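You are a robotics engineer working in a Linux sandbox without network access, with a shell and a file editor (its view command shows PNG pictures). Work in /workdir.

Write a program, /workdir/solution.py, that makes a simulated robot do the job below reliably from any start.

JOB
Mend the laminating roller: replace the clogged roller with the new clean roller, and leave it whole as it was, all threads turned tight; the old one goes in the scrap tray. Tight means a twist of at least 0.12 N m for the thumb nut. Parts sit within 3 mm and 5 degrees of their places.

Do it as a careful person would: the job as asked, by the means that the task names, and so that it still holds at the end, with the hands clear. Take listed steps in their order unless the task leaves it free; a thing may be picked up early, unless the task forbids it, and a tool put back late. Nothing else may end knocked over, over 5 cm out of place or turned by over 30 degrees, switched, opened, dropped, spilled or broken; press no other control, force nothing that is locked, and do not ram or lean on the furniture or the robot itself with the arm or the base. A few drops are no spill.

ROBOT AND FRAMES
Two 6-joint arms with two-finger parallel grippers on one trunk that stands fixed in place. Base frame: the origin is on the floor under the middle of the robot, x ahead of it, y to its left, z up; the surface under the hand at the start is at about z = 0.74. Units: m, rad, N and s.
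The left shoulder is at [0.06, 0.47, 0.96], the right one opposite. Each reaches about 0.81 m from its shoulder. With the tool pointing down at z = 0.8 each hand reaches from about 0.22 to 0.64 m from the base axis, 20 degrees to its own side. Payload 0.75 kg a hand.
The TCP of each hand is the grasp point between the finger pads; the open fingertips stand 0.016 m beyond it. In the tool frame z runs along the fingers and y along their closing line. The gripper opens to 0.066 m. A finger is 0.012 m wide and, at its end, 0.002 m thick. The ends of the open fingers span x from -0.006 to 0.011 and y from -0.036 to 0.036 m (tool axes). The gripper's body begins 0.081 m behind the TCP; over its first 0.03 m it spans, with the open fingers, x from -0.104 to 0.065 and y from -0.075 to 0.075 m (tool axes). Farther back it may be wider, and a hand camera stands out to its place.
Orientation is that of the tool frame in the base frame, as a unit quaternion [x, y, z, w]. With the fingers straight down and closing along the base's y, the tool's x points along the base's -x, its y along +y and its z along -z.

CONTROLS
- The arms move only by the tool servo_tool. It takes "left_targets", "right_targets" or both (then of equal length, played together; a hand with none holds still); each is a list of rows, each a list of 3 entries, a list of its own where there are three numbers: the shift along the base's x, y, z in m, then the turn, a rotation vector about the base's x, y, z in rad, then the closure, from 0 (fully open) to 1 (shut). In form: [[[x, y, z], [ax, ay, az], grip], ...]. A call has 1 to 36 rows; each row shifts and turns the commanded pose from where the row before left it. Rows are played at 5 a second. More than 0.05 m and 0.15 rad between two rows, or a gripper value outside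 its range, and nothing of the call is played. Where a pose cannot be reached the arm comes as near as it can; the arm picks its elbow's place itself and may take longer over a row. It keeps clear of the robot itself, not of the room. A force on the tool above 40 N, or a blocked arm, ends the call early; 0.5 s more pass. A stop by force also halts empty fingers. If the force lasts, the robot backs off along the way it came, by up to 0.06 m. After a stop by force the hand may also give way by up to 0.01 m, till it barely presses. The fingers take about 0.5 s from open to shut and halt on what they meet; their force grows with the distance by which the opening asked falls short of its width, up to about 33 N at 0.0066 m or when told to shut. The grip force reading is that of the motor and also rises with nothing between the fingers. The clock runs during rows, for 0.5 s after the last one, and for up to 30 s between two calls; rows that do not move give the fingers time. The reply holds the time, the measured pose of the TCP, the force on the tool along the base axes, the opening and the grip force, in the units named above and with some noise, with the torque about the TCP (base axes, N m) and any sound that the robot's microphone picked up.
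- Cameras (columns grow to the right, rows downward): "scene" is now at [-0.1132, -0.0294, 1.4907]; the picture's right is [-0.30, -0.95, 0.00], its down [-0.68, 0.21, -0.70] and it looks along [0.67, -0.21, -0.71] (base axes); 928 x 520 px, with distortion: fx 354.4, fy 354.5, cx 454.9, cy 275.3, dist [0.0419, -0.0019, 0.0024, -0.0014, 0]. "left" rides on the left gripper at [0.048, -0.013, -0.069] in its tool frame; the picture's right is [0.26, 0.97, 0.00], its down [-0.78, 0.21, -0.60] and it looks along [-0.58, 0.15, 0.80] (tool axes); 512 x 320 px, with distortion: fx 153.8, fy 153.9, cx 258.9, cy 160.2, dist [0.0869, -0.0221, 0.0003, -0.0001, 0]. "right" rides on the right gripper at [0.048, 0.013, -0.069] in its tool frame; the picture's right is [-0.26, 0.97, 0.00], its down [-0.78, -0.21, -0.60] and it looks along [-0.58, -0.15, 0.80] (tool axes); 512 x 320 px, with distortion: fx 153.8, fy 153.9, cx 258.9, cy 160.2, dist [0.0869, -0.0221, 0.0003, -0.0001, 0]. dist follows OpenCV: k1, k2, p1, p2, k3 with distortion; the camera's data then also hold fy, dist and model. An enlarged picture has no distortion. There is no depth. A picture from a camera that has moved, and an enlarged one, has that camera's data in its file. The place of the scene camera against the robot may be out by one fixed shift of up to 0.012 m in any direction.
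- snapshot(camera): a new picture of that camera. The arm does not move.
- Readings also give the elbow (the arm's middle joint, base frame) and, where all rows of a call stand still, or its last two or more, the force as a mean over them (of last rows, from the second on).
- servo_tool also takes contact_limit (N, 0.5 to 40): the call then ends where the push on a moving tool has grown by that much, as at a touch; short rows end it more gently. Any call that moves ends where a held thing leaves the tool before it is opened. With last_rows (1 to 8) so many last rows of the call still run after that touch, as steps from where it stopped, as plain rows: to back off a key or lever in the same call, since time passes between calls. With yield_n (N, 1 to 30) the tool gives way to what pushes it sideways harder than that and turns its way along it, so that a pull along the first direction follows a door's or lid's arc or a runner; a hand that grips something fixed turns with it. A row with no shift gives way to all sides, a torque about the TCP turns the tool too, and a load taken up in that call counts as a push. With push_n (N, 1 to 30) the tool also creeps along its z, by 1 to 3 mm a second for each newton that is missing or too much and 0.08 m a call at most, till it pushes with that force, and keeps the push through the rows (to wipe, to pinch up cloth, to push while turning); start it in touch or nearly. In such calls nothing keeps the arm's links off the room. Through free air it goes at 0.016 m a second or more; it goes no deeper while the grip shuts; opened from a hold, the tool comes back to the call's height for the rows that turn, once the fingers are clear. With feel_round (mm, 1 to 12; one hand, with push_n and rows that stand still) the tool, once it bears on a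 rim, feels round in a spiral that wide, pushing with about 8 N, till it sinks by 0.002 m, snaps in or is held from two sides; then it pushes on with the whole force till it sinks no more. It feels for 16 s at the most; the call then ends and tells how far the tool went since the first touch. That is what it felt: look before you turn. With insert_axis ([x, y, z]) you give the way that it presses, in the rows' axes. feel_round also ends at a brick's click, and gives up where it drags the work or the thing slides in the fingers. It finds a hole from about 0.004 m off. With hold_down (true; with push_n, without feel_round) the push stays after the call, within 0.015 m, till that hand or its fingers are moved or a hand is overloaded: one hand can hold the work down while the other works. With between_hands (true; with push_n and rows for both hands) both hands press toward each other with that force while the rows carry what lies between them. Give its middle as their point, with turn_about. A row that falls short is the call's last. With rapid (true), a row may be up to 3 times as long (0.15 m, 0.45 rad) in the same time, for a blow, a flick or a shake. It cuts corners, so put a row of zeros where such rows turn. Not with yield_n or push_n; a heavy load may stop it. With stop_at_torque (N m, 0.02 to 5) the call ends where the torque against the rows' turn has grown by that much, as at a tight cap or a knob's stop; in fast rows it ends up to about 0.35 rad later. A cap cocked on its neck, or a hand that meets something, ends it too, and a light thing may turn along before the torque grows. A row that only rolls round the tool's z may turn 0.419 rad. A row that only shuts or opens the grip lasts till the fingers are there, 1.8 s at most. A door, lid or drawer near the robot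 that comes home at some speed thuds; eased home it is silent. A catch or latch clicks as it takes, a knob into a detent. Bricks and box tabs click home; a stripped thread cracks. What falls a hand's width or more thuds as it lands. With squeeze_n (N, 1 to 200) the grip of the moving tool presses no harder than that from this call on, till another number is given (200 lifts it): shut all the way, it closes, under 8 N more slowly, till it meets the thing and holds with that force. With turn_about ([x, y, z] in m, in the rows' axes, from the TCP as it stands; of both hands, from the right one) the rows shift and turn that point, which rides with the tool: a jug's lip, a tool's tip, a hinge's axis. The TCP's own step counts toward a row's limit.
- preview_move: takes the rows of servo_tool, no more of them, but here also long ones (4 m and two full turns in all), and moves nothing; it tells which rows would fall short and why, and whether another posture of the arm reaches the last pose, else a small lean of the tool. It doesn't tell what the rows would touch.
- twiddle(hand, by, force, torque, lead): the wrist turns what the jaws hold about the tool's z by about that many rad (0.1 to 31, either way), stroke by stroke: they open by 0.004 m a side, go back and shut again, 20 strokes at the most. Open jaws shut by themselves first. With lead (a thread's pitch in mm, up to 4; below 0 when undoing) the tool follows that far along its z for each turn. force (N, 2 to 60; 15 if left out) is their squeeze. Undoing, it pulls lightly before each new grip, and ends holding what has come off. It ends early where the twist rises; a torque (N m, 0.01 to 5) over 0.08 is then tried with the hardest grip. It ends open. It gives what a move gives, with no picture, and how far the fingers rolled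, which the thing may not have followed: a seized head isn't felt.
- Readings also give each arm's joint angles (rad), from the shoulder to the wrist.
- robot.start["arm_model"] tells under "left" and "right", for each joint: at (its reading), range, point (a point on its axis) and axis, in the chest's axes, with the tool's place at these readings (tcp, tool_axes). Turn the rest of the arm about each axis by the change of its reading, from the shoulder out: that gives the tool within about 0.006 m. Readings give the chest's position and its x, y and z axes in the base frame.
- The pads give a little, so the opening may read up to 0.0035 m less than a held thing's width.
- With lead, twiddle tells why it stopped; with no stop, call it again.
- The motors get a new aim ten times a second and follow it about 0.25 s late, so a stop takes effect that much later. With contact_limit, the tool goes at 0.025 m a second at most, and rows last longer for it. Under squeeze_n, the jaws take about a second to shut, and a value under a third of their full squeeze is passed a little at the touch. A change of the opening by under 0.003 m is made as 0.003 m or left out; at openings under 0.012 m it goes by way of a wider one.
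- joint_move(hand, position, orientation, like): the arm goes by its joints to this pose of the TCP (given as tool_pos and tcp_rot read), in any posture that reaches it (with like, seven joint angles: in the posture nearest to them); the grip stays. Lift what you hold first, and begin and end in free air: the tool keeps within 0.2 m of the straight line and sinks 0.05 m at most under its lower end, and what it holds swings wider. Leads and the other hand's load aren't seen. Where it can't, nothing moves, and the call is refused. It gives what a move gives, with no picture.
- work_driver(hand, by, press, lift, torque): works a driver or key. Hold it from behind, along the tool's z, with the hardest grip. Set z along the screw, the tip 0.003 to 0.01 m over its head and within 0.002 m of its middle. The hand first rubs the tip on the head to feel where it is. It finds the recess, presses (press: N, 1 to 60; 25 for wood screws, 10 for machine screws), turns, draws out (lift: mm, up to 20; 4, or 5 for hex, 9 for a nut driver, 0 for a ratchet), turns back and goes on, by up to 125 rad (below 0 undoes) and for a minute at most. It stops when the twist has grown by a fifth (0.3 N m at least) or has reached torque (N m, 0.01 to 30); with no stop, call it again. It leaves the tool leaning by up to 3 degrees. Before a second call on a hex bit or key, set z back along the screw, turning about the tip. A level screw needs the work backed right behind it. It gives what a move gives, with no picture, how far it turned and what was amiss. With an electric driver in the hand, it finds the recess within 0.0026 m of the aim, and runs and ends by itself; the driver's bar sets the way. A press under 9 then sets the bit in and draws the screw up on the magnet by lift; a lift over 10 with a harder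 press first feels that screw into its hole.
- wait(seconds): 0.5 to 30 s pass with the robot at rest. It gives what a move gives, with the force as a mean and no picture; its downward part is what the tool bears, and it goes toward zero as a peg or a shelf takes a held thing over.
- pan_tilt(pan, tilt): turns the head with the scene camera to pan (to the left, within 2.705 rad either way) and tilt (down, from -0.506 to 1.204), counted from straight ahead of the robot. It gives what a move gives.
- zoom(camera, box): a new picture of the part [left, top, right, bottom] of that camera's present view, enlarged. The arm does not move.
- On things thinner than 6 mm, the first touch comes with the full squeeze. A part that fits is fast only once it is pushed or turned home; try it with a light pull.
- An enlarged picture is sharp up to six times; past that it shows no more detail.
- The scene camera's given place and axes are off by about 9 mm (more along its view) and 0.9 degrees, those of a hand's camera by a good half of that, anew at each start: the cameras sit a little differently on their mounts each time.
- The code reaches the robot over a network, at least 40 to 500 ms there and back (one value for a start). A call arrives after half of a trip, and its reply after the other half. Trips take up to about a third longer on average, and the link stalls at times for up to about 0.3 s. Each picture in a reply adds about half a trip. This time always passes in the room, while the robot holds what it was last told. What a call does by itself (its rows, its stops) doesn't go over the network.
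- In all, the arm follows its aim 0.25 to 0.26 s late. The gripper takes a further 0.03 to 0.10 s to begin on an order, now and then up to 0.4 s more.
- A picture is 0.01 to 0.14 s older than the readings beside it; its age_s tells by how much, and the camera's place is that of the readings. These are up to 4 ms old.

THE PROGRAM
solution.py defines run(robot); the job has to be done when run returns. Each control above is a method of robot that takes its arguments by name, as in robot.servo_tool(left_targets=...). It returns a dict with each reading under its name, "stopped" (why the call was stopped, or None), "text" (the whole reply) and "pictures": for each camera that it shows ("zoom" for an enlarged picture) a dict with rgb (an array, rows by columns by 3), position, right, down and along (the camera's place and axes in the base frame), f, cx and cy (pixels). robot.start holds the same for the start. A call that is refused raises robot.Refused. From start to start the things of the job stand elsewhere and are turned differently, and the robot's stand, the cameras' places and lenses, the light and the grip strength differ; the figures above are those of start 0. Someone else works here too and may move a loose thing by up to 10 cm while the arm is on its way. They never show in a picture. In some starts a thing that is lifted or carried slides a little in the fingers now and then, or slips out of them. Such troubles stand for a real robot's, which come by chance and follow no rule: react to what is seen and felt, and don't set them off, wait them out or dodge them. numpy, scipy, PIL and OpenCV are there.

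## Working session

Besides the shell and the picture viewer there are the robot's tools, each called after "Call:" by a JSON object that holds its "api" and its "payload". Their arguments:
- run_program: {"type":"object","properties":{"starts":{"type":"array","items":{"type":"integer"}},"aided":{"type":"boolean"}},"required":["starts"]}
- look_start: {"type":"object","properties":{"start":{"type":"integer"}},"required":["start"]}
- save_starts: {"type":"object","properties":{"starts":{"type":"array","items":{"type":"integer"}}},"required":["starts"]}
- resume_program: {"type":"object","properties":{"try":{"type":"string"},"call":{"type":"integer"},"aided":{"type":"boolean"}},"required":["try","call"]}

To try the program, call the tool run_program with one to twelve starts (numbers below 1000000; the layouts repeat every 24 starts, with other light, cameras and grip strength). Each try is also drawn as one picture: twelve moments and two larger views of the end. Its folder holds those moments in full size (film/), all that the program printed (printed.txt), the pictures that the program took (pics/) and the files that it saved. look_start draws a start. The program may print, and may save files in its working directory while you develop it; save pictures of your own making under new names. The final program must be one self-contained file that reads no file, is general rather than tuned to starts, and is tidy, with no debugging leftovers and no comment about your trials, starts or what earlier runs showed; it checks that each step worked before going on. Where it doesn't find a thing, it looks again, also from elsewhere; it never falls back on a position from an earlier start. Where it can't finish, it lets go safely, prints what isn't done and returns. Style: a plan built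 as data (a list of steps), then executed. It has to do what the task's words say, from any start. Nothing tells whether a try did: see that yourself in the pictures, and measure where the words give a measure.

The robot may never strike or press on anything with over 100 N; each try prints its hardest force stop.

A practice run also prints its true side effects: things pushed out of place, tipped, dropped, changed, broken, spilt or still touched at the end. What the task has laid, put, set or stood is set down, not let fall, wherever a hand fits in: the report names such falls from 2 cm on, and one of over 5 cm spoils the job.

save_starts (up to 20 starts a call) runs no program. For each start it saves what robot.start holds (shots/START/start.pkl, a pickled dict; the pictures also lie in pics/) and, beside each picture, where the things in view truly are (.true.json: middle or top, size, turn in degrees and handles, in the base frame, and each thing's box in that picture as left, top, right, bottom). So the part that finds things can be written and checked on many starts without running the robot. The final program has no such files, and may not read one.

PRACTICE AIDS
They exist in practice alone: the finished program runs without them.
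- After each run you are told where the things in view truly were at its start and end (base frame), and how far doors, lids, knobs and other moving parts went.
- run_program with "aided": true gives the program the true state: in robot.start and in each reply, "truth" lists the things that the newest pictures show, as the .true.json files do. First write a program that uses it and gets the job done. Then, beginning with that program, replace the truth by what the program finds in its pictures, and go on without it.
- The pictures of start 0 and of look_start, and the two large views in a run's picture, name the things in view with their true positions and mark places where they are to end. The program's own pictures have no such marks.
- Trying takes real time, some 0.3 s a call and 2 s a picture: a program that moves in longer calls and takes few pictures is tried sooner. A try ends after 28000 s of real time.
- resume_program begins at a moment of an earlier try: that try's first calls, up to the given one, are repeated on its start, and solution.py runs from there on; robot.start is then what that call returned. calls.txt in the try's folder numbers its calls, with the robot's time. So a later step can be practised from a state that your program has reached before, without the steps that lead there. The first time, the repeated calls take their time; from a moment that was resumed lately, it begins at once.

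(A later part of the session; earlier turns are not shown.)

```bash
cd /workdir; cat src/p5_room.py src/p6_planner.py
```

```text
# ------------------------------------------------------------------ the bench

Box = namedtuple("Box", "middle yaw size")      # stands on the bench; size is length, width, height
STAND = np.array([0.070, 0.060, 0.012])
LEAFLET_LEAN = 0.36                             # how far the leaflet recedes for each metre of height
LEAFLET_TOP = 1.01
CELL = 0.01
MAP = grid(np.arange(0.15, 0.8, CELL), span(0.75, CELL), [TABLE]).reshape(-1, 151, 3)
CELLS = MAP.reshape(-1, 3)


def standing(place, length, floor=TABLE):
    return Part(at_height(place, floor + length), Z)


def lying(middle, yaw, length, floor=TABLE):
    return Part(at_height(middle, floor + RADIUS) + heading(yaw) * length / 2, heading(yaw))


def resting_nut(place, axis):
    sin, cos = norm(axis[:2]), axis[2]
    height = max(radius * sin + depth * cos for radius, depth in ((RADIUS, 0), (RADIUS, NUT_HEAD), (0.006, NUT_HEIGHT)))
    return Part(at_height(place + axis * NUT_HEIGHT / 2, TABLE + height), axis)


def settled(nut):
    """The rest that the nut sinks into when it is let go on the bench."""
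    tilt = min(NUT_RESTS, key=lambda rest: abs(rest - np.arccos(nut.axis[2])))
    axis = np.cos(tilt) * Z + np.sin(tilt) * heading(np.arctan2(nut.axis[1], nut.axis[0]))
    return resting_nut(below_top(nut, NUT_HEIGHT / 2), axis)


class Room:
    """Where things are on the bench, as the scene camera shows them."""

    def __init__(self):
        self.axle = self.handle = self.leaflet = self.tray = self.stand = None
        self.parts = {}                                 # name -> Part, for those not in a hand
        self.mounted = set()                            # those that are on the axle
        self.green = np.zeros(len(CELLS), bool)         # cells last seen as bare bench
        self.bench = np.empty((0, 1, 2), np.float32)    # the bench's outline
        self.shunned = []                               # places where setting down has failed
        self.view = None

    def search(self, evidence, shape, width, yaws=(0,), allowed=lambda place: True):
        """The best score, place and yaw of the solid shape(place, yaw) in the evidence."""
        view = self.view
        level_z = shape(np.zeros(3), 0).mean(0)[2]
        pixels = int(width * view.scale(view.on_level(np.array(view.hidden.shape[::-1]) / 2, level_z)))
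        blobs = cv2.blur(evidence, (pixels, pixels)) - 0.5 * cv2.blur(evidence, (3 * pixels, 3 * pixels))
        best, tried = (-1.0, None, 0.0), 0
        for _ in range(40):
            _, peak, _, seed = cv2.minMaxLoc(blobs)
            if peak < 0 or tried == 6:
                break
            cv2.circle(blobs, seed, pixels, -2, -1)
            place = view.on_level(np.array(seed), level_z)
            if not allowed(place):
                continue
            tried += 1
            step = np.pi / len(yaws)
            options = yaws
            for reach in (int(0.04 * view.scale(place)), 8, 4):
                (score, shift), yaw = max(((view.match(evidence, shape(place, a), reach), a) for a in options),
                                          key=lambda found: found[0][0])
                place = view.on_level(view.project(place) + shift, level_z)
                step /= 3
                options = yaw + span(2 * step, step) if len(yaws) > 1 else yaws
            if score > best[0] and allowed(place):
                best = (score, place, yaw)
        return best

    def find_frame(self):
        """Find the axle by the clogged roller and its nut, and the way the handle runs from it."""
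        view = self.view
        brass = view.evidence("brass")

        def has_nut(place):
            return view.match(brass, cylinder(standing(place, NUT_TOP - TABLE), 0.01), 25)[0] > 0.4

        score, place, _ = self.search(view.evidence("resin", "brass"),
                                      lambda p, _: cylinder(standing(p, NUT_TOP - TABLE), NUT_TOP - SEAT), 0.024)
        if score < 0.5 or not has_nut(place):
            raise Trouble("the laminating roller is not in view")
        self.axle = at_height(place, 0)
        red = view.evidence("red")
        self.handle = max(span(np.pi, 0.03), key=lambda a: view.match(
            red, cylinder(Part(self.axle + 0.19 * heading(a) + 0.802 * Z, heading(a)), 0.115), 2)[0])
        self.mount(NUT)
        self.mount(OLD)

    def find_leaflet(self):
        """Find the foot line of the leaflet, which stands behind the work."""
        view = self.view
        paper = view.evidence("paper")
        lines = grid(self.axle[0] + np.arange(0.06, 0.35, 0.003), span(0.4, 0.02))
        normals = np.array([heading(a) for a in lines[:, 1]])
        feet = np.c_[lines[:, 0], np.full(len(lines), self.axle[1]), np.full(len(lines), TABLE)]
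        points = feet[:, None] + span(0.15, 0.005)[None, :, None] * np.cross(Z, normals)[:, None]
        scores = sum(view.sample(paper, view.project(points + d * normals[:, None])).mean(1) * np.sign(d)
                     for d in (-0.03, -0.015, -0.004, 0.004, 0.015, 0.03)) / 6
        best = np.argmax(scores)
        if scores[best] > 0.35:
            self.leaflet = (feet[best], normals[best])

    def find_bench(self):
        view = self.view
        pixels = view.project(CELLS)
        bare = view.sample(cv2.erode(view.evidence("bench"), np.ones((5, 5))), pixels) > 0
        self.green = np.where(view.shows(pixels), bare, self.green)
        corners = CELLS[self.green][:, None, :2].astype(np.float32)
        self.bench = cv2.convexHull(np.vstack([self.bench, corners]))

    def gaps(self, also_free=False):
        """A map of how far it is from each cell to the nearest one that is not bare bench."""
        free = self.green | also_free
        for name in set(self.parts) - self.mounted:
            free |= norm(level(CELLS - self.parts[name].top), axis=1) < 0.04
        free = cv2.morphologyEx(free.reshape(MAP.shape[:2]).astype(np.uint8), cv2.MORPH_CLOSE, np.ones((3, 3)))
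        return cv2.distanceTransform(free, cv2.DIST_L2, 5) * CELL

    def clutter(self):
        """A map of how far it is to the things that stand past the vice and are no part of the job."""
        return self.gaps((CELLS[:, 1] > self.axle[1] - 0.26) | (CELLS[:, 0] < self.bench[..., 0].min() + 0.04))

    def left_edge(self):
        return self.bench[..., 1].max()

    def on_bench(self, place):
        if norm(level(place - self.axle)) > 0.48 or (self.leaflet and (place - self.leaflet[0]) @ self.leaflet[1] > 0):
            return False
        return cv2.pointPolygonTest(self.bench, (float(place[0]), float(place[1])), True) > -0.01

    def in_tray(self, place):
        return self.tray is not None and all(
            np.abs(turn_z(-self.tray.yaw) @ (place - self.tray.middle))[:2] < TRAY[:2] / 2 - 0.005)

    def find_box(self, colour, size, width):
        score, place, yaw = self.search(self.view.evidence(colour), lambda p, a: block(p, a, size), width,
                                        np.arange(12) * np.pi / 12, self.on_bench)
        return Box(at_height(place, TABLE), yaw, size) if score > 0.4 else None

    def shows_bore(self, part):
        """How plainly a dark hole shows in the middle of the part's top, from 0 to 1."""
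        centres = part.top + grid(span(0.004, 0.001), span(0.003, 0.001), [0])
        ring = np.array([np.zeros(3)] + [0.007 * heading(a) for a in np.arange(8) * np.pi / 4])
        shades = self.view.sample(self.view.image, self.view.project(centres[:, None] + ring)).mean(2)
        return np.clip((np.percentile(shades[:, 1:], 25, axis=1) - shades[:, 0]).max() / 0.1, 0, 1)

    def find_part(self, name):
        """A loose part, standing or lying, or None."""
        colour, length = KINDS[name]
        evidence = self.view.evidence(colour)
        score, place, _ = self.search(evidence, lambda p, _: cylinder(standing(p, length), length), 0.02,
                                      allowed=self.on_bench)
        up = standing(place, length) if score > 0.4 else None
        if name == NUT:
            return up and resting_nut(place, self.parts[NUT].axis if NUT in self.parts else Z)
        flat, middle, yaw = self.search(evidence, lambda p, a: cylinder(lying(p, a, length), length), 0.02,
                                        np.arange(12) * np.pi / 12, self.on_bench)
        if up and score + 0.2 * self.shows_bore(up) > flat + 0.1:
            return up
        return lying(middle, yaw, length) if flat > 0.4 else up

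    def on_axle(self, name):
        """Whether the picture shows this part on the axle."""
        colour, length = KINDS[name]
        seat = self.seat(name)
        return self.view.match(self.view.evidence(colour), cylinder(seat, length),
                               int(0.008 * self.view.scale(seat.top)))[0] > 0.5

    def seat(self, name):
        return Part(self.axle + NUT_TOP * Z, Z) if name == NUT else standing(self.axle, ROLLER_LENGTH, SEAT)

    def mount(self, name):
        self.mounted.add(name)
        self.parts[name] = self.seat(name)

    def forget(self, name):
        self.mounted.discard(name)
        self.parts.pop(name, None)

    def shift(self, by):
        self.axle = self.axle + by
        self.bench = self.bench + by[:2].astype(np.float32)
        self.parts = {name: moved(part, by) for name, part in self.parts.items()}
        self.leaflet = self.leaflet and (self.leaflet[0] + by, self.leaflet[1])
        self.tray, self.stand = (box and box._replace(middle=box.middle + by) for box in (self.tray, self.stand))

    def update(self, view, held=None):
        """Take in a new picture.  What it does not show keeps its last place; the names seen are returned."""
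        self.view = view
        if self.axle is None:
            self.find_frame()
        self.find_bench()
        self.find_leaflet()
        for name in self.mounted:
            view.hide(cylinder(self.parts[name], KINDS[name].length), 2)
        self.tray = self.find_box("tray", TRAY, 0.09) or self.tray
        self.stand = self.find_box("resin", STAND, 0.05) or self.stand
        if self.stand:
            view.hide(block(*self.stand), 2)
        seen = set(self.mounted)
        for name in set(KINDS) - self.mounted - {held}:
            part = self.find_part(name)
            if part:
                self.parts[name] = part
                seen.add(name)
        return seen


# ------------------------------------------------------------------- planning

def lattice(x, y, z):
    """Points all over the faces of a box given in millimetres."""
    axes = [np.linspace(a, b, int((b - a) / 16) + 2) for a, b in (x, y, z)]
    points = grid(*axes)
    return points[np.any((points == points.min(0)) | (points == points.max(0)), 1)] / 1000


def finger_points(closure):
    sections = [(15, -1, 9, 2), (3, -5, 11, 7), (-10, -9, 15, 13), (-25, -14, 20, 17), (-42, -20, 25, 22),
                (-60, -25, 31, 22)]
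    return np.array([[x, side * (33 * (1 - closure) + y), z] for z, back, front, thick in sections
                     for x, y, side in product((back, front), (0, thick), (-1, 1))]) / 1000


FINGER_POINTS = finger_points(OPEN)
BODY_POINTS = np.vstack([lattice((-33, 33), (-76, 76), (-108, -78)), lattice((44, 67), (-24, 24), (-98, -74)),
                         lattice((-112, -60), (-22, 22), (-143, -102)), lattice((-35, 35), (-35, 35), (-235, -108))])
# Wire, handle and vice as boxes, in mm from the axle: along the handle, across it, and their height.
FRAME = [(0, 46, -3, 3, 21), (41, 76, -3, 3, 67), (75, 190, -12, 12, 75), (108, 162, -28, 30, 80),
         (110, 162, -50, 0, 66), (92, 176, -62, 50, 16), (120, 150, -85, 0, 42), (95, 185, -82, -70, 40)]
DECK = Box(np.zeros(3), 0, (0.34, 1.3, 0.095))      # the robot's own, which carries its arms
CLUTTER_TOP = TABLE + 0.07
TRANSIT = 0.93      # the TCP's least height between two places of work

Stance = namedtuple("Stance", "score pos rot part")


def slanted(angle):
    """The direction in the tool frame that is up when the fingers are swung forward by this angle."""
    return np.array([-np.sin(angle), 0, -np.cos(angle)])


def slant(hold):
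    return np.arccos(-hold.axis[2])


def hold_at(axis, depth, x, z):
    """A part with this axis in the tool frame, gripped at this depth under its top by this place on the pads."""
    return Part(np.array([x, 0, z]) + depth * axis, axis)


STANDING_HOLDS = [hold_at(slanted(a), 0.030, 0.002, 0.002) for a in (0.6, 0.45, 0.75, 0.9)]
CRAMPED_HOLDS = [hold_at(slanted(a), 0.016, 0.002, 0.008) for a in (0.1, 0.35, 0.6, 0.85, 1.05)]
LYING_HOLDS = [hold_at(slanted(a), 0.018, 0.002, 0.008) for a in (1.05, 1.2, 0.9)]
LYING_HOLDS += [hold_at(slanted(a), depth, 0.002, 0.011) for a in (1.2, 1.4, 1.6, 1.8) for depth in (0.015, 0.037, 0.06)]
TURNING_HOLD = hold_at(-Z, 0.004, 0.001, 0.008)         # the nut near the wrist's axis
NUT_HOLDS = [hold_at(slanted(a), 0.004, 0.0028, 0.008 if a else 0.007)
             for a in (0, 0.3, -0.3, 0.55, -0.55, 0.72, -0.72, 0.88, -0.88, 1.2, -1.2, 1.57, -1.57, 1.9, -1.9, 2.3, -2.3)]
UPTURNED_HOLDS = [hold_at(-slanted(a), 0.0007, 0.004 + 0.005 * np.sign(a), 0.015) for a in (0.9, 0.8, -0.7, -0.78)]
UPTURNED_HOLDS += [hold_at(-slanted(a), 0.002, 0.004 + 0.008 * a, 0.015) for a in (0, 0.3, -0.3, 0.55, -0.55)]


def holds_for(name, part):
    if name == NUT:
        return UPTURNED_HOLDS if part.axis[2] < -0.8 else NUT_HOLDS
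    return STANDING_HOLDS + CRAMPED_HOLDS if is_standing(part) else LYING_HOLDS


def alike(hold, other, angle):
    return hold.axis @ other.axis > np.cos(angle) and norm(hold.top - other.top) < 0.004 + 0.04 * angle


def is_standing(part):
    return part.axis[2] > 0.8


def frame(axis, side):
    side = unit(side - (side @ axis) * axis)
    return np.c_[axis, side, np.cross(axis, side)]


def pose_for(hold, part, side):
    """The tool pose in which the held part lies on this one, with the jaws closing along side."""
    rot = frame(part.axis, side) @ frame(hold.axis, Y).T
    return part.top - rot @ hold.top, rot


def way_out(rot):
    """From a grip to the place where the hand waits and looks."""
    return 0.035 * Z - rot[:, 2] * (0.015 + 0.045 * min(norm(rot[:2, 2]), 0.56))


class Space:
    """The solid things on the bench, for keeping the hand clear of them while it handles one part."""

    def __init__(self, room, handled=None, at_axle=False):
        boxes = [DECK]
        for start, end, right, left, top in FRAME if at_axle else FRAME + [(-13, 13, -13, 13, 120)]:
            middle = room.axle + turn_z(room.handle) @ [start + end, right + left, 0] / 2000
            boxes.append(Box(middle, room.handle, np.array([end - start, left - right, top]) / 1000))
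        if room.tray:
            middle, yaw, size = room.tray
            for wall in ([1, 0, 0], [-1, 0, 0], [0, 1, 0], [0, -1, 0]):
                boxes.append(Box(middle + turn_z(yaw) @ (wall * size / 2), yaw, np.where(wall, 0.004, size)))
        if room.stand:
            boxes += [room.stand, Box(room.stand.middle, 0, (0.008, 0.008, 0.031))]
        for name, part in room.parts.items():
            if name != handled and name not in room.mounted:
                length = KINDS[name].length
                size = (0.025, 0.025, length + 0.004) if is_standing(part) else (max(length, 0.025), 0.025, 0.028)
                boxes.append(Box(below_top(part, length / 2), np.arctan2(part.axis[1], part.axis[0]), size))
        # Whatever stands beyond the bench's left edge is taken to be as tall as a tool chest.
        boxes.append(Box(np.array([room.axle[0] + 0.35, room.left_edge() + 0.34, 0]), 0, (1.0, 0.6, 0.23)))
        self.middles = np.array([box.middle[:2] for box in boxes])
        self.turns = np.array([turn_z(box.yaw)[:2, :2] for box in boxes])
        self.sizes = np.array([box.size for box in boxes])
        self.leaflet, self.clutter = room.leaflet, room.clutter()
        self.hand = np.vstack([finger_points(OPENING[handled]), BODY_POINTS])

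    def distances(self, points):
        local = np.abs((points[None, :, :2] - self.middles[:, None]) @ self.turns) - self.sizes[:, None, :2] / 2
        over = points[None, :, 2] - TABLE - self.sizes[:, 2:]
        nearest = np.sqrt((np.maximum(local, 0) ** 2).sum(2) + np.maximum(over, 0) ** 2).min(0)
        cells = np.clip(np.round((points - MAP[0, 0]) / CELL).astype(int), 0, np.array(MAP.shape) - 1)
        nearest = np.minimum(nearest, np.maximum(self.clutter[cells[:, 0], cells[:, 1]], points[:, 2] - CLUTTER_TOP))
        if self.leaflet:
            ahead = (self.leaflet[0] - points) @ self.leaflet[1] + LEAFLET_LEAN * (points[:, 2] - TABLE)
            nearest = np.minimum(nearest, np.maximum(ahead, points[:, 2] - LEAFLET_TOP))
        return nearest

    def clearance(self, pos, rot):
        points = pos + self.hand @ rot.T
        heights = points[:, 2] - TABLE
        heights[:len(FINGER_POINTS)] *= 6       # fingertips have to come close to the bench
        return min(self.distances(points).min(), heights.min())

    def rate(self, hand, pos, rot, lift=0.0):
        """How good a pose is for gripping or setting down, or None where it will not do."""
        waiting = pos + way_out(rot)
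        stretch = max(norm(wrist(hand, p, rot)) for p in (pos, pos + lift * Z))
        q = inverse(hand, pos, rot)
        if stretch > WRIST_REACH - 0.006 or abs(q[3]) > 1.7 or not 0.35 < q[4] < 1.95 or abs(q[5]) > 2.7:
            return None
        room = min(self.clearance(p, rot) for p in (pos, waiting, at_height(waiting, TRANSIT)))
        if room < 0.003:
            return None
        return (2 * min(room / 0.025, 1) - 0.6 * q[3] ** 2 - 0.1 * q[5] ** 2
                - 25 * max(stretch - 0.57, 0) - 2 * max(0.6 - q[4], 0))

    def stance(self, hand, hold, parts, lift=0.0):
        """The best tool pose that puts the held part on one of these, or None."""
        found = []
        for rank, part in enumerate(parts):
            if abs(part.axis[2]) > 0.99:
                sides = [heading(a) for a in np.arange(32) * np.pi / 16]
            else:
                flat = unit(np.cross(Z, part.axis))
                sides = [turn(part.axis * a) @ flat * sign for a in (0, 0.15, -0.15, 0.28, -0.28) for sign in (1, -1)]
            for side in sides:
                pos, rot = pose_for(hold, part, side)
                score = self.rate(hand, pos, rot, lift) if rot[2, 2] < 0 else None
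                if score is not None:
                    found.append(Stance(score - 0.03 * rank - 3 * abs(side[2]), pos, rot, part))
        return max(found, key=lambda stance: stance.score, default=None)


def ends_of(name, part):
    """The ways in which a part can be taken: a lying roller has two ends that may become its top."""
    if name == NUT or is_standing(part):
        return [part]
    return [part, Part(below_top(part, ROLLER_LENGTH), -part.axis)]


def free_spots(room, name, hand):
    """Places where a part can stand on bare bench, the best for this hand first.

    A roller goes in front of the axle.  The nut goes where it has most room all round, in easy reach.
    """
    spots, gaps = MAP[::2, ::2].reshape(-1, 3), room.gaps()[::2, ::2].ravel()
    clear = Space(room, name).distances(spots)
    free = (gaps > 0.035) & (clear > 0.045)
    for place in room.shunned:
        free &= norm(level(spots - place), axis=1) > 0.04
    if name == NUT:
        reach = norm(level(spots - SHOULDER[hand]), axis=1)
        cost = 0.1 * np.abs(reach - 0.42) + np.maximum(np.abs(reach - 0.43) - 0.13, 0) - np.minimum(gaps, clear)
    else:
        cost = norm(level(spots - room.axle) - [-0.1, 0.064 * SHOULDER[hand][1], 0], axis=1)
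    return [standing(spot, KINDS[name].length) for spot in spots[free][np.argsort(cost[free])]]


def ways_to_rest(name, hold, spots):
    """Lists of poses in which a part may be let go at these spots, the most upright first."""
    yaws = np.arange(12) * np.pi / 6
    if name != NUT:
        return [spots[:60], [moved(spot, 0.008 * Z) for spot in spots[:20]],
                [lying(spot.top, yaw, ROLLER_LENGTH) for spot in spots[:20] for yaw in yaws]]
    some = spots[:40:2] + spots[40::6]
    ways = [[resting_nut(spot.top, np.cos(tilt) * Z + np.sin(tilt) * heading(yaw)) for spot in some for yaw in yaws]
            for tilt in (0.35, np.pi / 4, np.pi / 2, 1.78) if abs(tilt - slant(hold)) < 0.95]
    return [spots] * int(slant(hold) < 0.95) + ways + [[resting_nut(spot.top, -Z) for spot in spots]]


def tray_spots(room, upright):
    """Places in the tray for a roller, standing or lying, the middle first."""
    middle, yaw, _ = room.tray
    steps = [(0, 0), (0.02, 0), (-0.02, 0), (0, 0.012), (0, -0.012)]
    if upright:
        return [standing(middle + turn_z(yaw) @ [x, y, 0], ROLLER_LENGTH, TRAY_FLOOR) for x, y in steps]
    return [lying(middle, yaw + a, ROLLER_LENGTH, TRAY_FLOOR) for a in (0, np.pi, 0.4, -0.4, np.pi + 0.4, np.pi - 0.4)]
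```

```bash
cd /workdir; sed -n 1,380p src/p7_job.py
```

```text
# -------------------------------------------------------------------- the job

STROKE = 2.6            # the wrist turns the nut from this angle on one side to the same on the other
PITCH = 0.001
TIGHT = 0.2             # twist beyond that of the freely running nut, in N m
TRIES = 15


def side_of(arm):
    return 1 if arm.hand == "left" else -1


class Job:
    def __init__(self, robot):
        self.link = Link(robot)
        self.arms = [Arm(self.link, hand) for hand in SHOULDER]
        self.room = Room()
        self.camera = None                  # the scene camera's whole view
        self.camera_shift = np.zeros(3)     # from its given to its true place
        self.regrips = 0
        self.nut_arm = self.thread = self.nut_lean = None
        self.roller_arm = self.roller_hold = self.roller_side = self.roller_lean = self.axle_tip = None

    # -- looking

    def face(self, pan):
        self.link("pan_tilt", pan=pan, tilt=0.88)
        picture = self.link("snapshot", camera="scene")["pictures"]["scene"]
        self.camera = self.scene_view(picture, bench_colour(picture["rgb"]))

    def scene_view(self, picture, bench):
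        axes = np.array([picture["right"], picture["down"], picture["along"]])
        view = View(picture, picture["position"] + self.camera_shift, axes, bench)
        for arm in self.arms:
            pos, rot = arm.pose()
            joints = [pos - 0.11 * rot[:, 2], pos - 0.21 * rot[:, 2], np.array(arm.reading("elbow")), SHOULDER[arm.hand]]
            solids = [cylinder(Part(a, unit(a - b)), norm(a - b), 0.045) for a, b in zip(joints, joints[1:])]
            solids += [pos + points @ rot.T for points in (FINGER_POINTS, BODY_POINTS)]
            if arm.load:
                solids.append(cylinder(moved(arm.hold, pos, rot), KINDS[arm.load].length))
            for solid in solids:
                view.hide(solid, 0.016 * view.scale(pos))
        return view

    def picture(self, aside=0.0):
        """An enlarged view of the bench round the work, or as far as this to its left."""
        focus = np.array([0.45, 0, 0]) if self.room.axle is None else self.room.axle
        corners = focus + aside * Y + np.array([[x, y, z] for x, z in ((-0.21, TABLE), (0.24, 0.83)) for y in (-0.33, 0.33)])
        size = np.array(self.camera.hidden.shape[::-1])
        return self.scene_view(self.link.zoom("scene", self.camera.project(corners), size, 6), self.camera.bench)

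    def look(self, aside=0.0):
        carrier = self.carrier()
        return self.room.update(self.picture(aside), carrier and carrier.load)

    def look_from_above(self, arm, place):
        """Look at the bench round a place through a hand's camera."""
        rot = tool(arm.bearing(place), 0.0)
        self.travel(self.use(arm), at_height(place - 0.2 * heading(arm.bearing(place)), 1.02), rot)
        self.calibrate(arm)
        pos, rot = arm.pose()
        view = arm.eye.without_fingers(arm.eye.view(rot.T @ (at_height(place, TABLE) - pos), 0.13))
        view.place, view.axes = pos - arm.offset + rot @ view.place, view.axes @ rot.T
        return self.room.update(view)

    def find(self, name):
        """Make sure that a loose part's place is known, looking from elsewhere where it is not in view."""
        if name in self.look() or name in self.room.parts:
            return
        for arm in self.arms:
            self.park(arm)
        if any(name in self.look(aside) for aside in (0, -0.3)):
            return
        for arm, step in product(self.arms, ([0.08, 0, 0], [-0.08, 0.12, 0], [0.08, 0.15, 0])):
            if name in self.look_from_above(arm, self.room.axle + np.array(step) * [1, side_of(arm), 0]):
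                return
        raise Trouble(f"the {name} is nowhere to be seen")

    def calibrate(self, arm):
        """Set the hand's camera by its fingers, with another background behind them until they show plainly."""
        start, rot = arm.pose()
        for step in range(5):
            if arm.eye.trust > 0.82:
                break
            if step:
                arm.move(start + step * (0.025 * Z - 0.02 * heading(arm.bearing(start))), rot)
            arm.eye.calibrate()
        if norm(arm.pose()[0] - start) > 0.01:
            arm.move(start, rot)
        if not arm.eye.trust:
            raise Trouble(f"the {arm.hand} camera does not show the fingers plainly")

    def sight(self, arm, looks, guess, doubt, plumb=False, **options):
        """Measure a part with the hand's camera; with plumb it is known to stand upright."""
        pos, rot = arm.pose()
        seen = arm.eye.measure(looks, moved(guess, -rot.T @ pos, rot.T), doubt, **options)
        if seen and plumb:
            arm.plumb(seen.axis)
        return seen and moved(seen, *arm.pose())

    def sight_roller(self, arm, name, guess, doubt):
        if is_standing(guess):
            seen = self.sight(arm, LOOKS[name], guess, doubt, plumb=True)
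            return seen and Part(seen.top, Z)
        return self.sight(arm, LOOKS[name], guess, doubt, swings=np.outer(span(8 * doubt, 0.1), arm.pose()[1][2]))

    def sight_nut(self, arm, guess, doubt):
        """Measure the nut on the bench; while its place is in much doubt, so is the way in which it rests."""
        if doubt > 0.01:
            pos, rot = arm.pose()
            seen = arm.eye.nut_at_rest(rot.T @ (below_top(guess, NUT_HEAD / 2) - pos), rot[2], doubt)
            return seen and moved(seen, pos, rot)
        seen = self.sight(arm, LOOKS[NUT] if is_standing(guess) else WHOLE_NUT, guess, doubt)
        return seen and moved(guess, below_top(seen, NUT_HEAD / 2) - below_top(guess, NUT_HEAD / 2))

    def regard(self, arm, fine=False):
        """Measure how the carried part lies in the fingers."""
        looks = LOOKS[arm.load]
        if arm.load == NUT and slant(arm.hold) > 0.25:
            return      # its face does not show well enough
        hold = (arm.eye.measure(looks, arm.hold, 0.005, fine=fine and arm.load != NUT)
                or arm.eye.measure(looks, arm.hold, 0.015, swings=grid([0], span(0.75, 0.15), [0])))
        if hold is None and fine:
            raise Trouble(f"the {arm.load} does not show in the fingers")
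        arm.hold = hold or arm.hold

    # -- moving about

    def carrier(self):
        return next((arm for arm in self.arms if arm.load), None)

    def use(self, arm):
        for other in self.arms:
            if other is not arm:
                self.park(other)
        return arm

    def park(self, arm):
        if not arm.parked:
            self.travel(arm, arm.rest, tool(0))
            arm.park()

    def travel(self, arm, pos, rot):
        """Go up, over and down to a pose, as high as the things on the way demand."""
        here, axes = arm.pose()
        if norm(level(pos - here)) > 0.04 or norm(turn_vector(rot @ axes.T)) > 0.4:
            space = Space(self.room)
            for height in (TRANSIT, 0.97, 1.02, 1.08):
                ends = [(at_height(p, max(p[2], height)), r) for p, r in ((here, axes), (pos, rot))]
                way = arm.line(*(arm.as_read(*end) for end in ends))
                if min(space.clearance(p - arm.offset, arm.upright(p) @ r) for p, r in way) > 0.025:
                    break
            if ends[0][0][2] > here[2] + 0.005:
                arm.move(*ends[0])
            arm.move(*ends[1])
        arm.move(pos, rot)

    def lower(self, arm, pos, rot):
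        """Lower the carried part until something bears it; give how far above pos that was."""
        for height in np.arange(0.006, -0.022, -0.003):
            arm.move(pos + height * Z, rot, learn=False)
            above = arm.pose()[0][2] - pos[2]
            if above - height > 0.005:
                arm.move(pos + (above - 0.002) * Z, rot, learn=False)
                return above
        raise Trouble(f"nothing bears the {arm.load}")

    def let_go(self, arm):
        arm.jaws(OPENING[arm.load])
        pos, rot = arm.pose()
        arm.move(pos + way_out(rot), rot)

    # -- picking up and setting down

    def grip(self, arm, name, hold, stance):
        """Close the fingers on a part, steering by the hand's camera.

        Give the part as it was last seen, or None where it rests otherwise than the stance has it.
        """
        self.use(arm).jaws(OPENING[name])
        part, side = moved(stance.part, arm.offset), stance.rot[:, 1]
        pos, rot = pose_for(hold, part, side)
        self.travel(arm, pos + way_out(rot), rot)
        self.calibrate(arm)
        for doubt, back in ((0.025, 0.45), (0.008, 0.1), (0.004, 0)):
            part = self.sight_nut(arm, part, doubt) if name == NUT else self.sight_roller(arm, name, part, doubt)
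            if part is None:
                if name not in self.room.mounted:
                    self.room.forget(name)
                raise Trouble(f"the {name} is not where it was")
            if name == NUT and part.axis @ stance.part.axis < 0.96:
                self.room.parts[NUT] = resting_nut(below_top(stance.part, NUT_HEIGHT / 2), part.axis)
                return None
            pos, rot = pose_for(hold, part, side)
            if back:
                arm.move(pos + back * way_out(rot), rot)
        arm.settle(pos, rot, 0.0015)
        arm.jaws(SHUT)
        if not arm.gripping():
            raise Trouble(f"the fingers missed the {name}")
        arm.offset[2] = part.top[2] - stance.part.top[2]
        arm.load, arm.hold = name, hold
        self.room.forget(name)
        return part

    def place(self, arm, goals):
        """Set the carried part down on the best of goals(), which are looked at again from close by."""
        name, waiting = arm.load, None
        for _ in range(4):
            stance = Space(self.room, name).stance(arm.hand, arm.hold, goals())
            if stance is None:
                raise Trouble(f"the {arm.hand} hand cannot set the {name} down there")
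            pos, rot = stance.pos + arm.offset, stance.rot
            there = waiting is not None and norm(pos + way_out(rot) - waiting) < 0.035
            waiting = pos + way_out(rot)
            self.travel(arm, waiting, rot)
            if there:
                break
            self.look()
            self.regard(arm)
        arm.move(pos + 0.012 * Z, rot)
        if self.lower(arm, pos, rot) > 0.011:
            self.room.shunned.append(stance.part.top)
            raise Trouble(f"the {name} met something on its way down")
        self.let_go(arm)
        self.room.parts[name] = settled(stance.part) if name == NUT else stance.part

    def free_spots(self, arm, name):
        return free_spots(self.room, name, (self.nut_arm if name == NUT else arm).hand)

    def spots(self, arm, fit=lambda spot: True):
        """A few free and fit places for the arm's load, as upright as it can be set down."""
        space, ways = Space(self.room, arm.load), ways_to_rest(arm.load, arm.hold, self.free_spots(arm, arm.load))
        for wanted, places in product((fit, lambda spot: True), ways):
            found = list(islice((spot for spot in places if space.stance(arm.hand, arm.hold, [spot]) and wanted(spot)), 5))
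            if found:
                return found
        return []

    def fetch(self, name, merit):
        """Get a loose part into a grip that merit(arm, hold) rates, by way of the bench if need be."""
        for _ in range(12):
            if not self.carrier():
                self.find(name)
                self.pick(name, merit)
            arm = self.carrier()
            if arm and merit(arm, arm.hold) is not None:
                return arm
            if arm:
                self.set_down_for_better_grip(arm, merit)
        raise Trouble(f"there is no good grip on the {name}")

    def set_down_for_better_grip(self, arm, merit):
        name, space = arm.load, Space(self.room, arm.load)
        good = [(other, hold) for other, hold in product(self.arms, holds_for(name, Part(Z, Z)))
                if merit(other, hold) is not None]

        def helps(spot):
            most = slant(arm.hold) - 0.25
            if name == NUT:
                spot = settled(spot)
                most = min(most, np.arccos(spot.axis[2]) - 0.6)
            grips = good if is_standing(spot) else [
                (other, hold) for other, hold in product(self.arms, holds_for(name, spot)) if slant(hold) < most]
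            return any(space.stance(other.hand, hold, [spot]) for other, hold in grips)

        self.place(arm, lambda: self.spots(arm, helps))
        self.regrips += 1

    def pick(self, name, merit):
        """Take a loose part up in a grip that has merit, or else in the one that leads to such a grip soonest."""
        part, space = self.room.parts[name], Space(self.room, name)
        choices = []
        for arm, hold in product(self.arms, holds_for(name, part)):
            stance = space.stance(arm.hand, hold, ends_of(name, part))
            if stance is None:
                continue
            worth = merit(arm, hold)
            if worth is None:
                halfway = space.stance(arm.hand, hold, self.free_spots(arm, name)[:120:8])
                worth = halfway.score - 10 if halfway else -20 - 3 * slant(hold)
            choices.append((stance.score + worth, arm, hold, stance))
        if not choices:
            raise Trouble(f"no hand can get at the {name}")
        _, arm, hold, stance = max(choices, key=lambda choice: choice[0])
        if self.grip(arm, name, hold, stance):
            pos, rot = arm.pose()
            arm.move(pos + 0.05 * Z, rot)
            self.regard(arm)

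    # -- work at the axle

    def feel_down(self, arm, pos, depth):
        """Sink in short steps until something stops it, or to this depth under pos; give the place of the touch."""
        lag, step = 0.0, 0.002
        now = touch = arm.pose()[0]
        while now[2] > pos[2] - depth and lag < (0.0055 if arm.reading("ft_force")[2] > 2.5 else 0.01):
            arm.nudge(0.5 * level(pos - now) - step * Z)
            before, now = now, arm.pose()[0]
            lag = max(lag + step - (before[2] - now[2]), 0)
            if before[2] > pos[2] - 0.002:
                touch = now
        return touch

    def sight_axle(self, arm, tip):
        """The axle's tip, from the roller on it that shows past the carried nut."""
        roller = Part(tip + (SEAT + ROLLER_LENGTH - AXLE_TIP) * Z, Z)
        seen = self.sight(arm, LOOKS[NEW], roller, 0.004, lean=0.02, behind=cylinder(arm.hold, NUT_HEAD))
        return at_height(seen.top, tip[2]) if seen and norm(seen.top - roller.top) < 0.008 else tip

    def hover(self, arm, tip, aside, side):
        """Hold the carried part just over a place by the axle's tip; give the place where the tool would touch."""
        pos, rot = pose_for(arm.hold, Part(tip + aside + KINDS[arm.load].length * Z, Z), side)
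        arm.move(pos + 0.005 * Z, rot, step=0.006)
        for _ in range(3):
            arm.settle(pos + 0.005 * Z, rot, 0.0008)
            error = self.sight_axle(arm, tip) - tip if arm.load == NUT else np.zeros(3)
            pos, tip = pos + error, tip + error
            if norm(error) < 0.0008:
                break
        return pos, rot

    def feed(self, arm, tip, side, depth, merit, is_on):
        """Put the carried part's bore over the axle's tip, trying round about it until is_on()."""
        spots = grid(span(0.007, 0.0005), span(0.007, 0.0005), [0])
        chance = 1 / (1 + (spots ** 2).sum(1) / 0.0025 ** 2) ** 3
        catches = norm(spots[:, None] - spots[None], axis=2) < 0.0013
        pos, rot = pose_for(arm.hold, Part(tip + KINDS[arm.load].length * Z, Z), side)
        self.travel(arm, pos + 0.02 * Z, rot)
        for _ in range(20):
            self.regard(arm, fine=True)
            if merit(arm, arm.hold) is None:
                raise Trouble(f"the {arm.load} has shifted in the fingers")
            aside = spots[np.argmax(catches @ chance)]
            pos, rot = self.hover(arm, tip, aside, side)
            touch = self.feel_down(arm, pos, depth)
            if is_on():
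                return
            chance *= 1 - 0.8 * np.exp(-(norm(level(pos - aside + spots - touch), axis=1) / 0.0015) ** 4)
            arm.move(at_height(pos, max(pos[2], touch[2]) + 0.008), rot, step=0.006)
        raise Trouble(f"the {arm.load} does not go on the axle")

    def roller_foot(self):
        arm = self.roller_arm
        return below_top(moved(arm.hold, *arm.pose()), ROLLER_LENGTH)

    def roller_is_on(self):
        """Whether the carried roller's foot has sunk past the axle's tip."""
        if self.roller_foot()[2] > self.axle_tip[2] - 0.005:
            return False
        self.regard(self.roller_arm, fine=True)
        past = self.roller_foot() - self.axle_tip
        return past[2] < -0.0045 and norm(past[:2]) < 0.009

    def slide_roller_down(self):
        """Take the roller down the axle to its seat, stirring it free where it wedges."""
        arm, seat = self.roller_arm, self.axle_tip[2] + SEAT - AXLE_TIP
        pos, rot = pose_for(arm.hold, Part(self.roller_foot() + ROLLER_LENGTH * Z, Z), self.roller_side)
        stirs = 0
        while (way := self.roller_foot()[2] - seat) > 0.012:
            height = arm.pose()[0][2]
            arm.move(at_height(pos, height - min(way - 0.005, 0.012)), rot, step=0.005, learn=False)
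            if arm.pose()[0][2] > height - 0.003:
                stirs += 1
                if stirs > 10:
                    raise Trouble("the clean roller sticks on the axle")
                arm.move(at_height(pos, arm.pose()[0][2] - 0.006), rot, learn=False)
                arm.stir(min(0.003 + 0.002 * stirs, 0.011))
                self.regard(arm)
        self.lower(arm, at_height(pos, arm.pose()[0][2] - way), rot)

    def nut_is_fast(self):
        """Pull lightly at the gripped nut.  True if its thread holds it; else it has been lifted clear."""
        arm = self.nut_arm
        start = arm.pose()[0][2]
        for pulls, rise in ((1, 0.005), (2, 0.011)):
            arm.push(0.014 * Z)
            if arm.pose()[0][2] < start + rise and arm.reading("ft_force")[2] < -7:
                arm.push((0.0008 - 0.014 * pulls) * Z)
                return True
```

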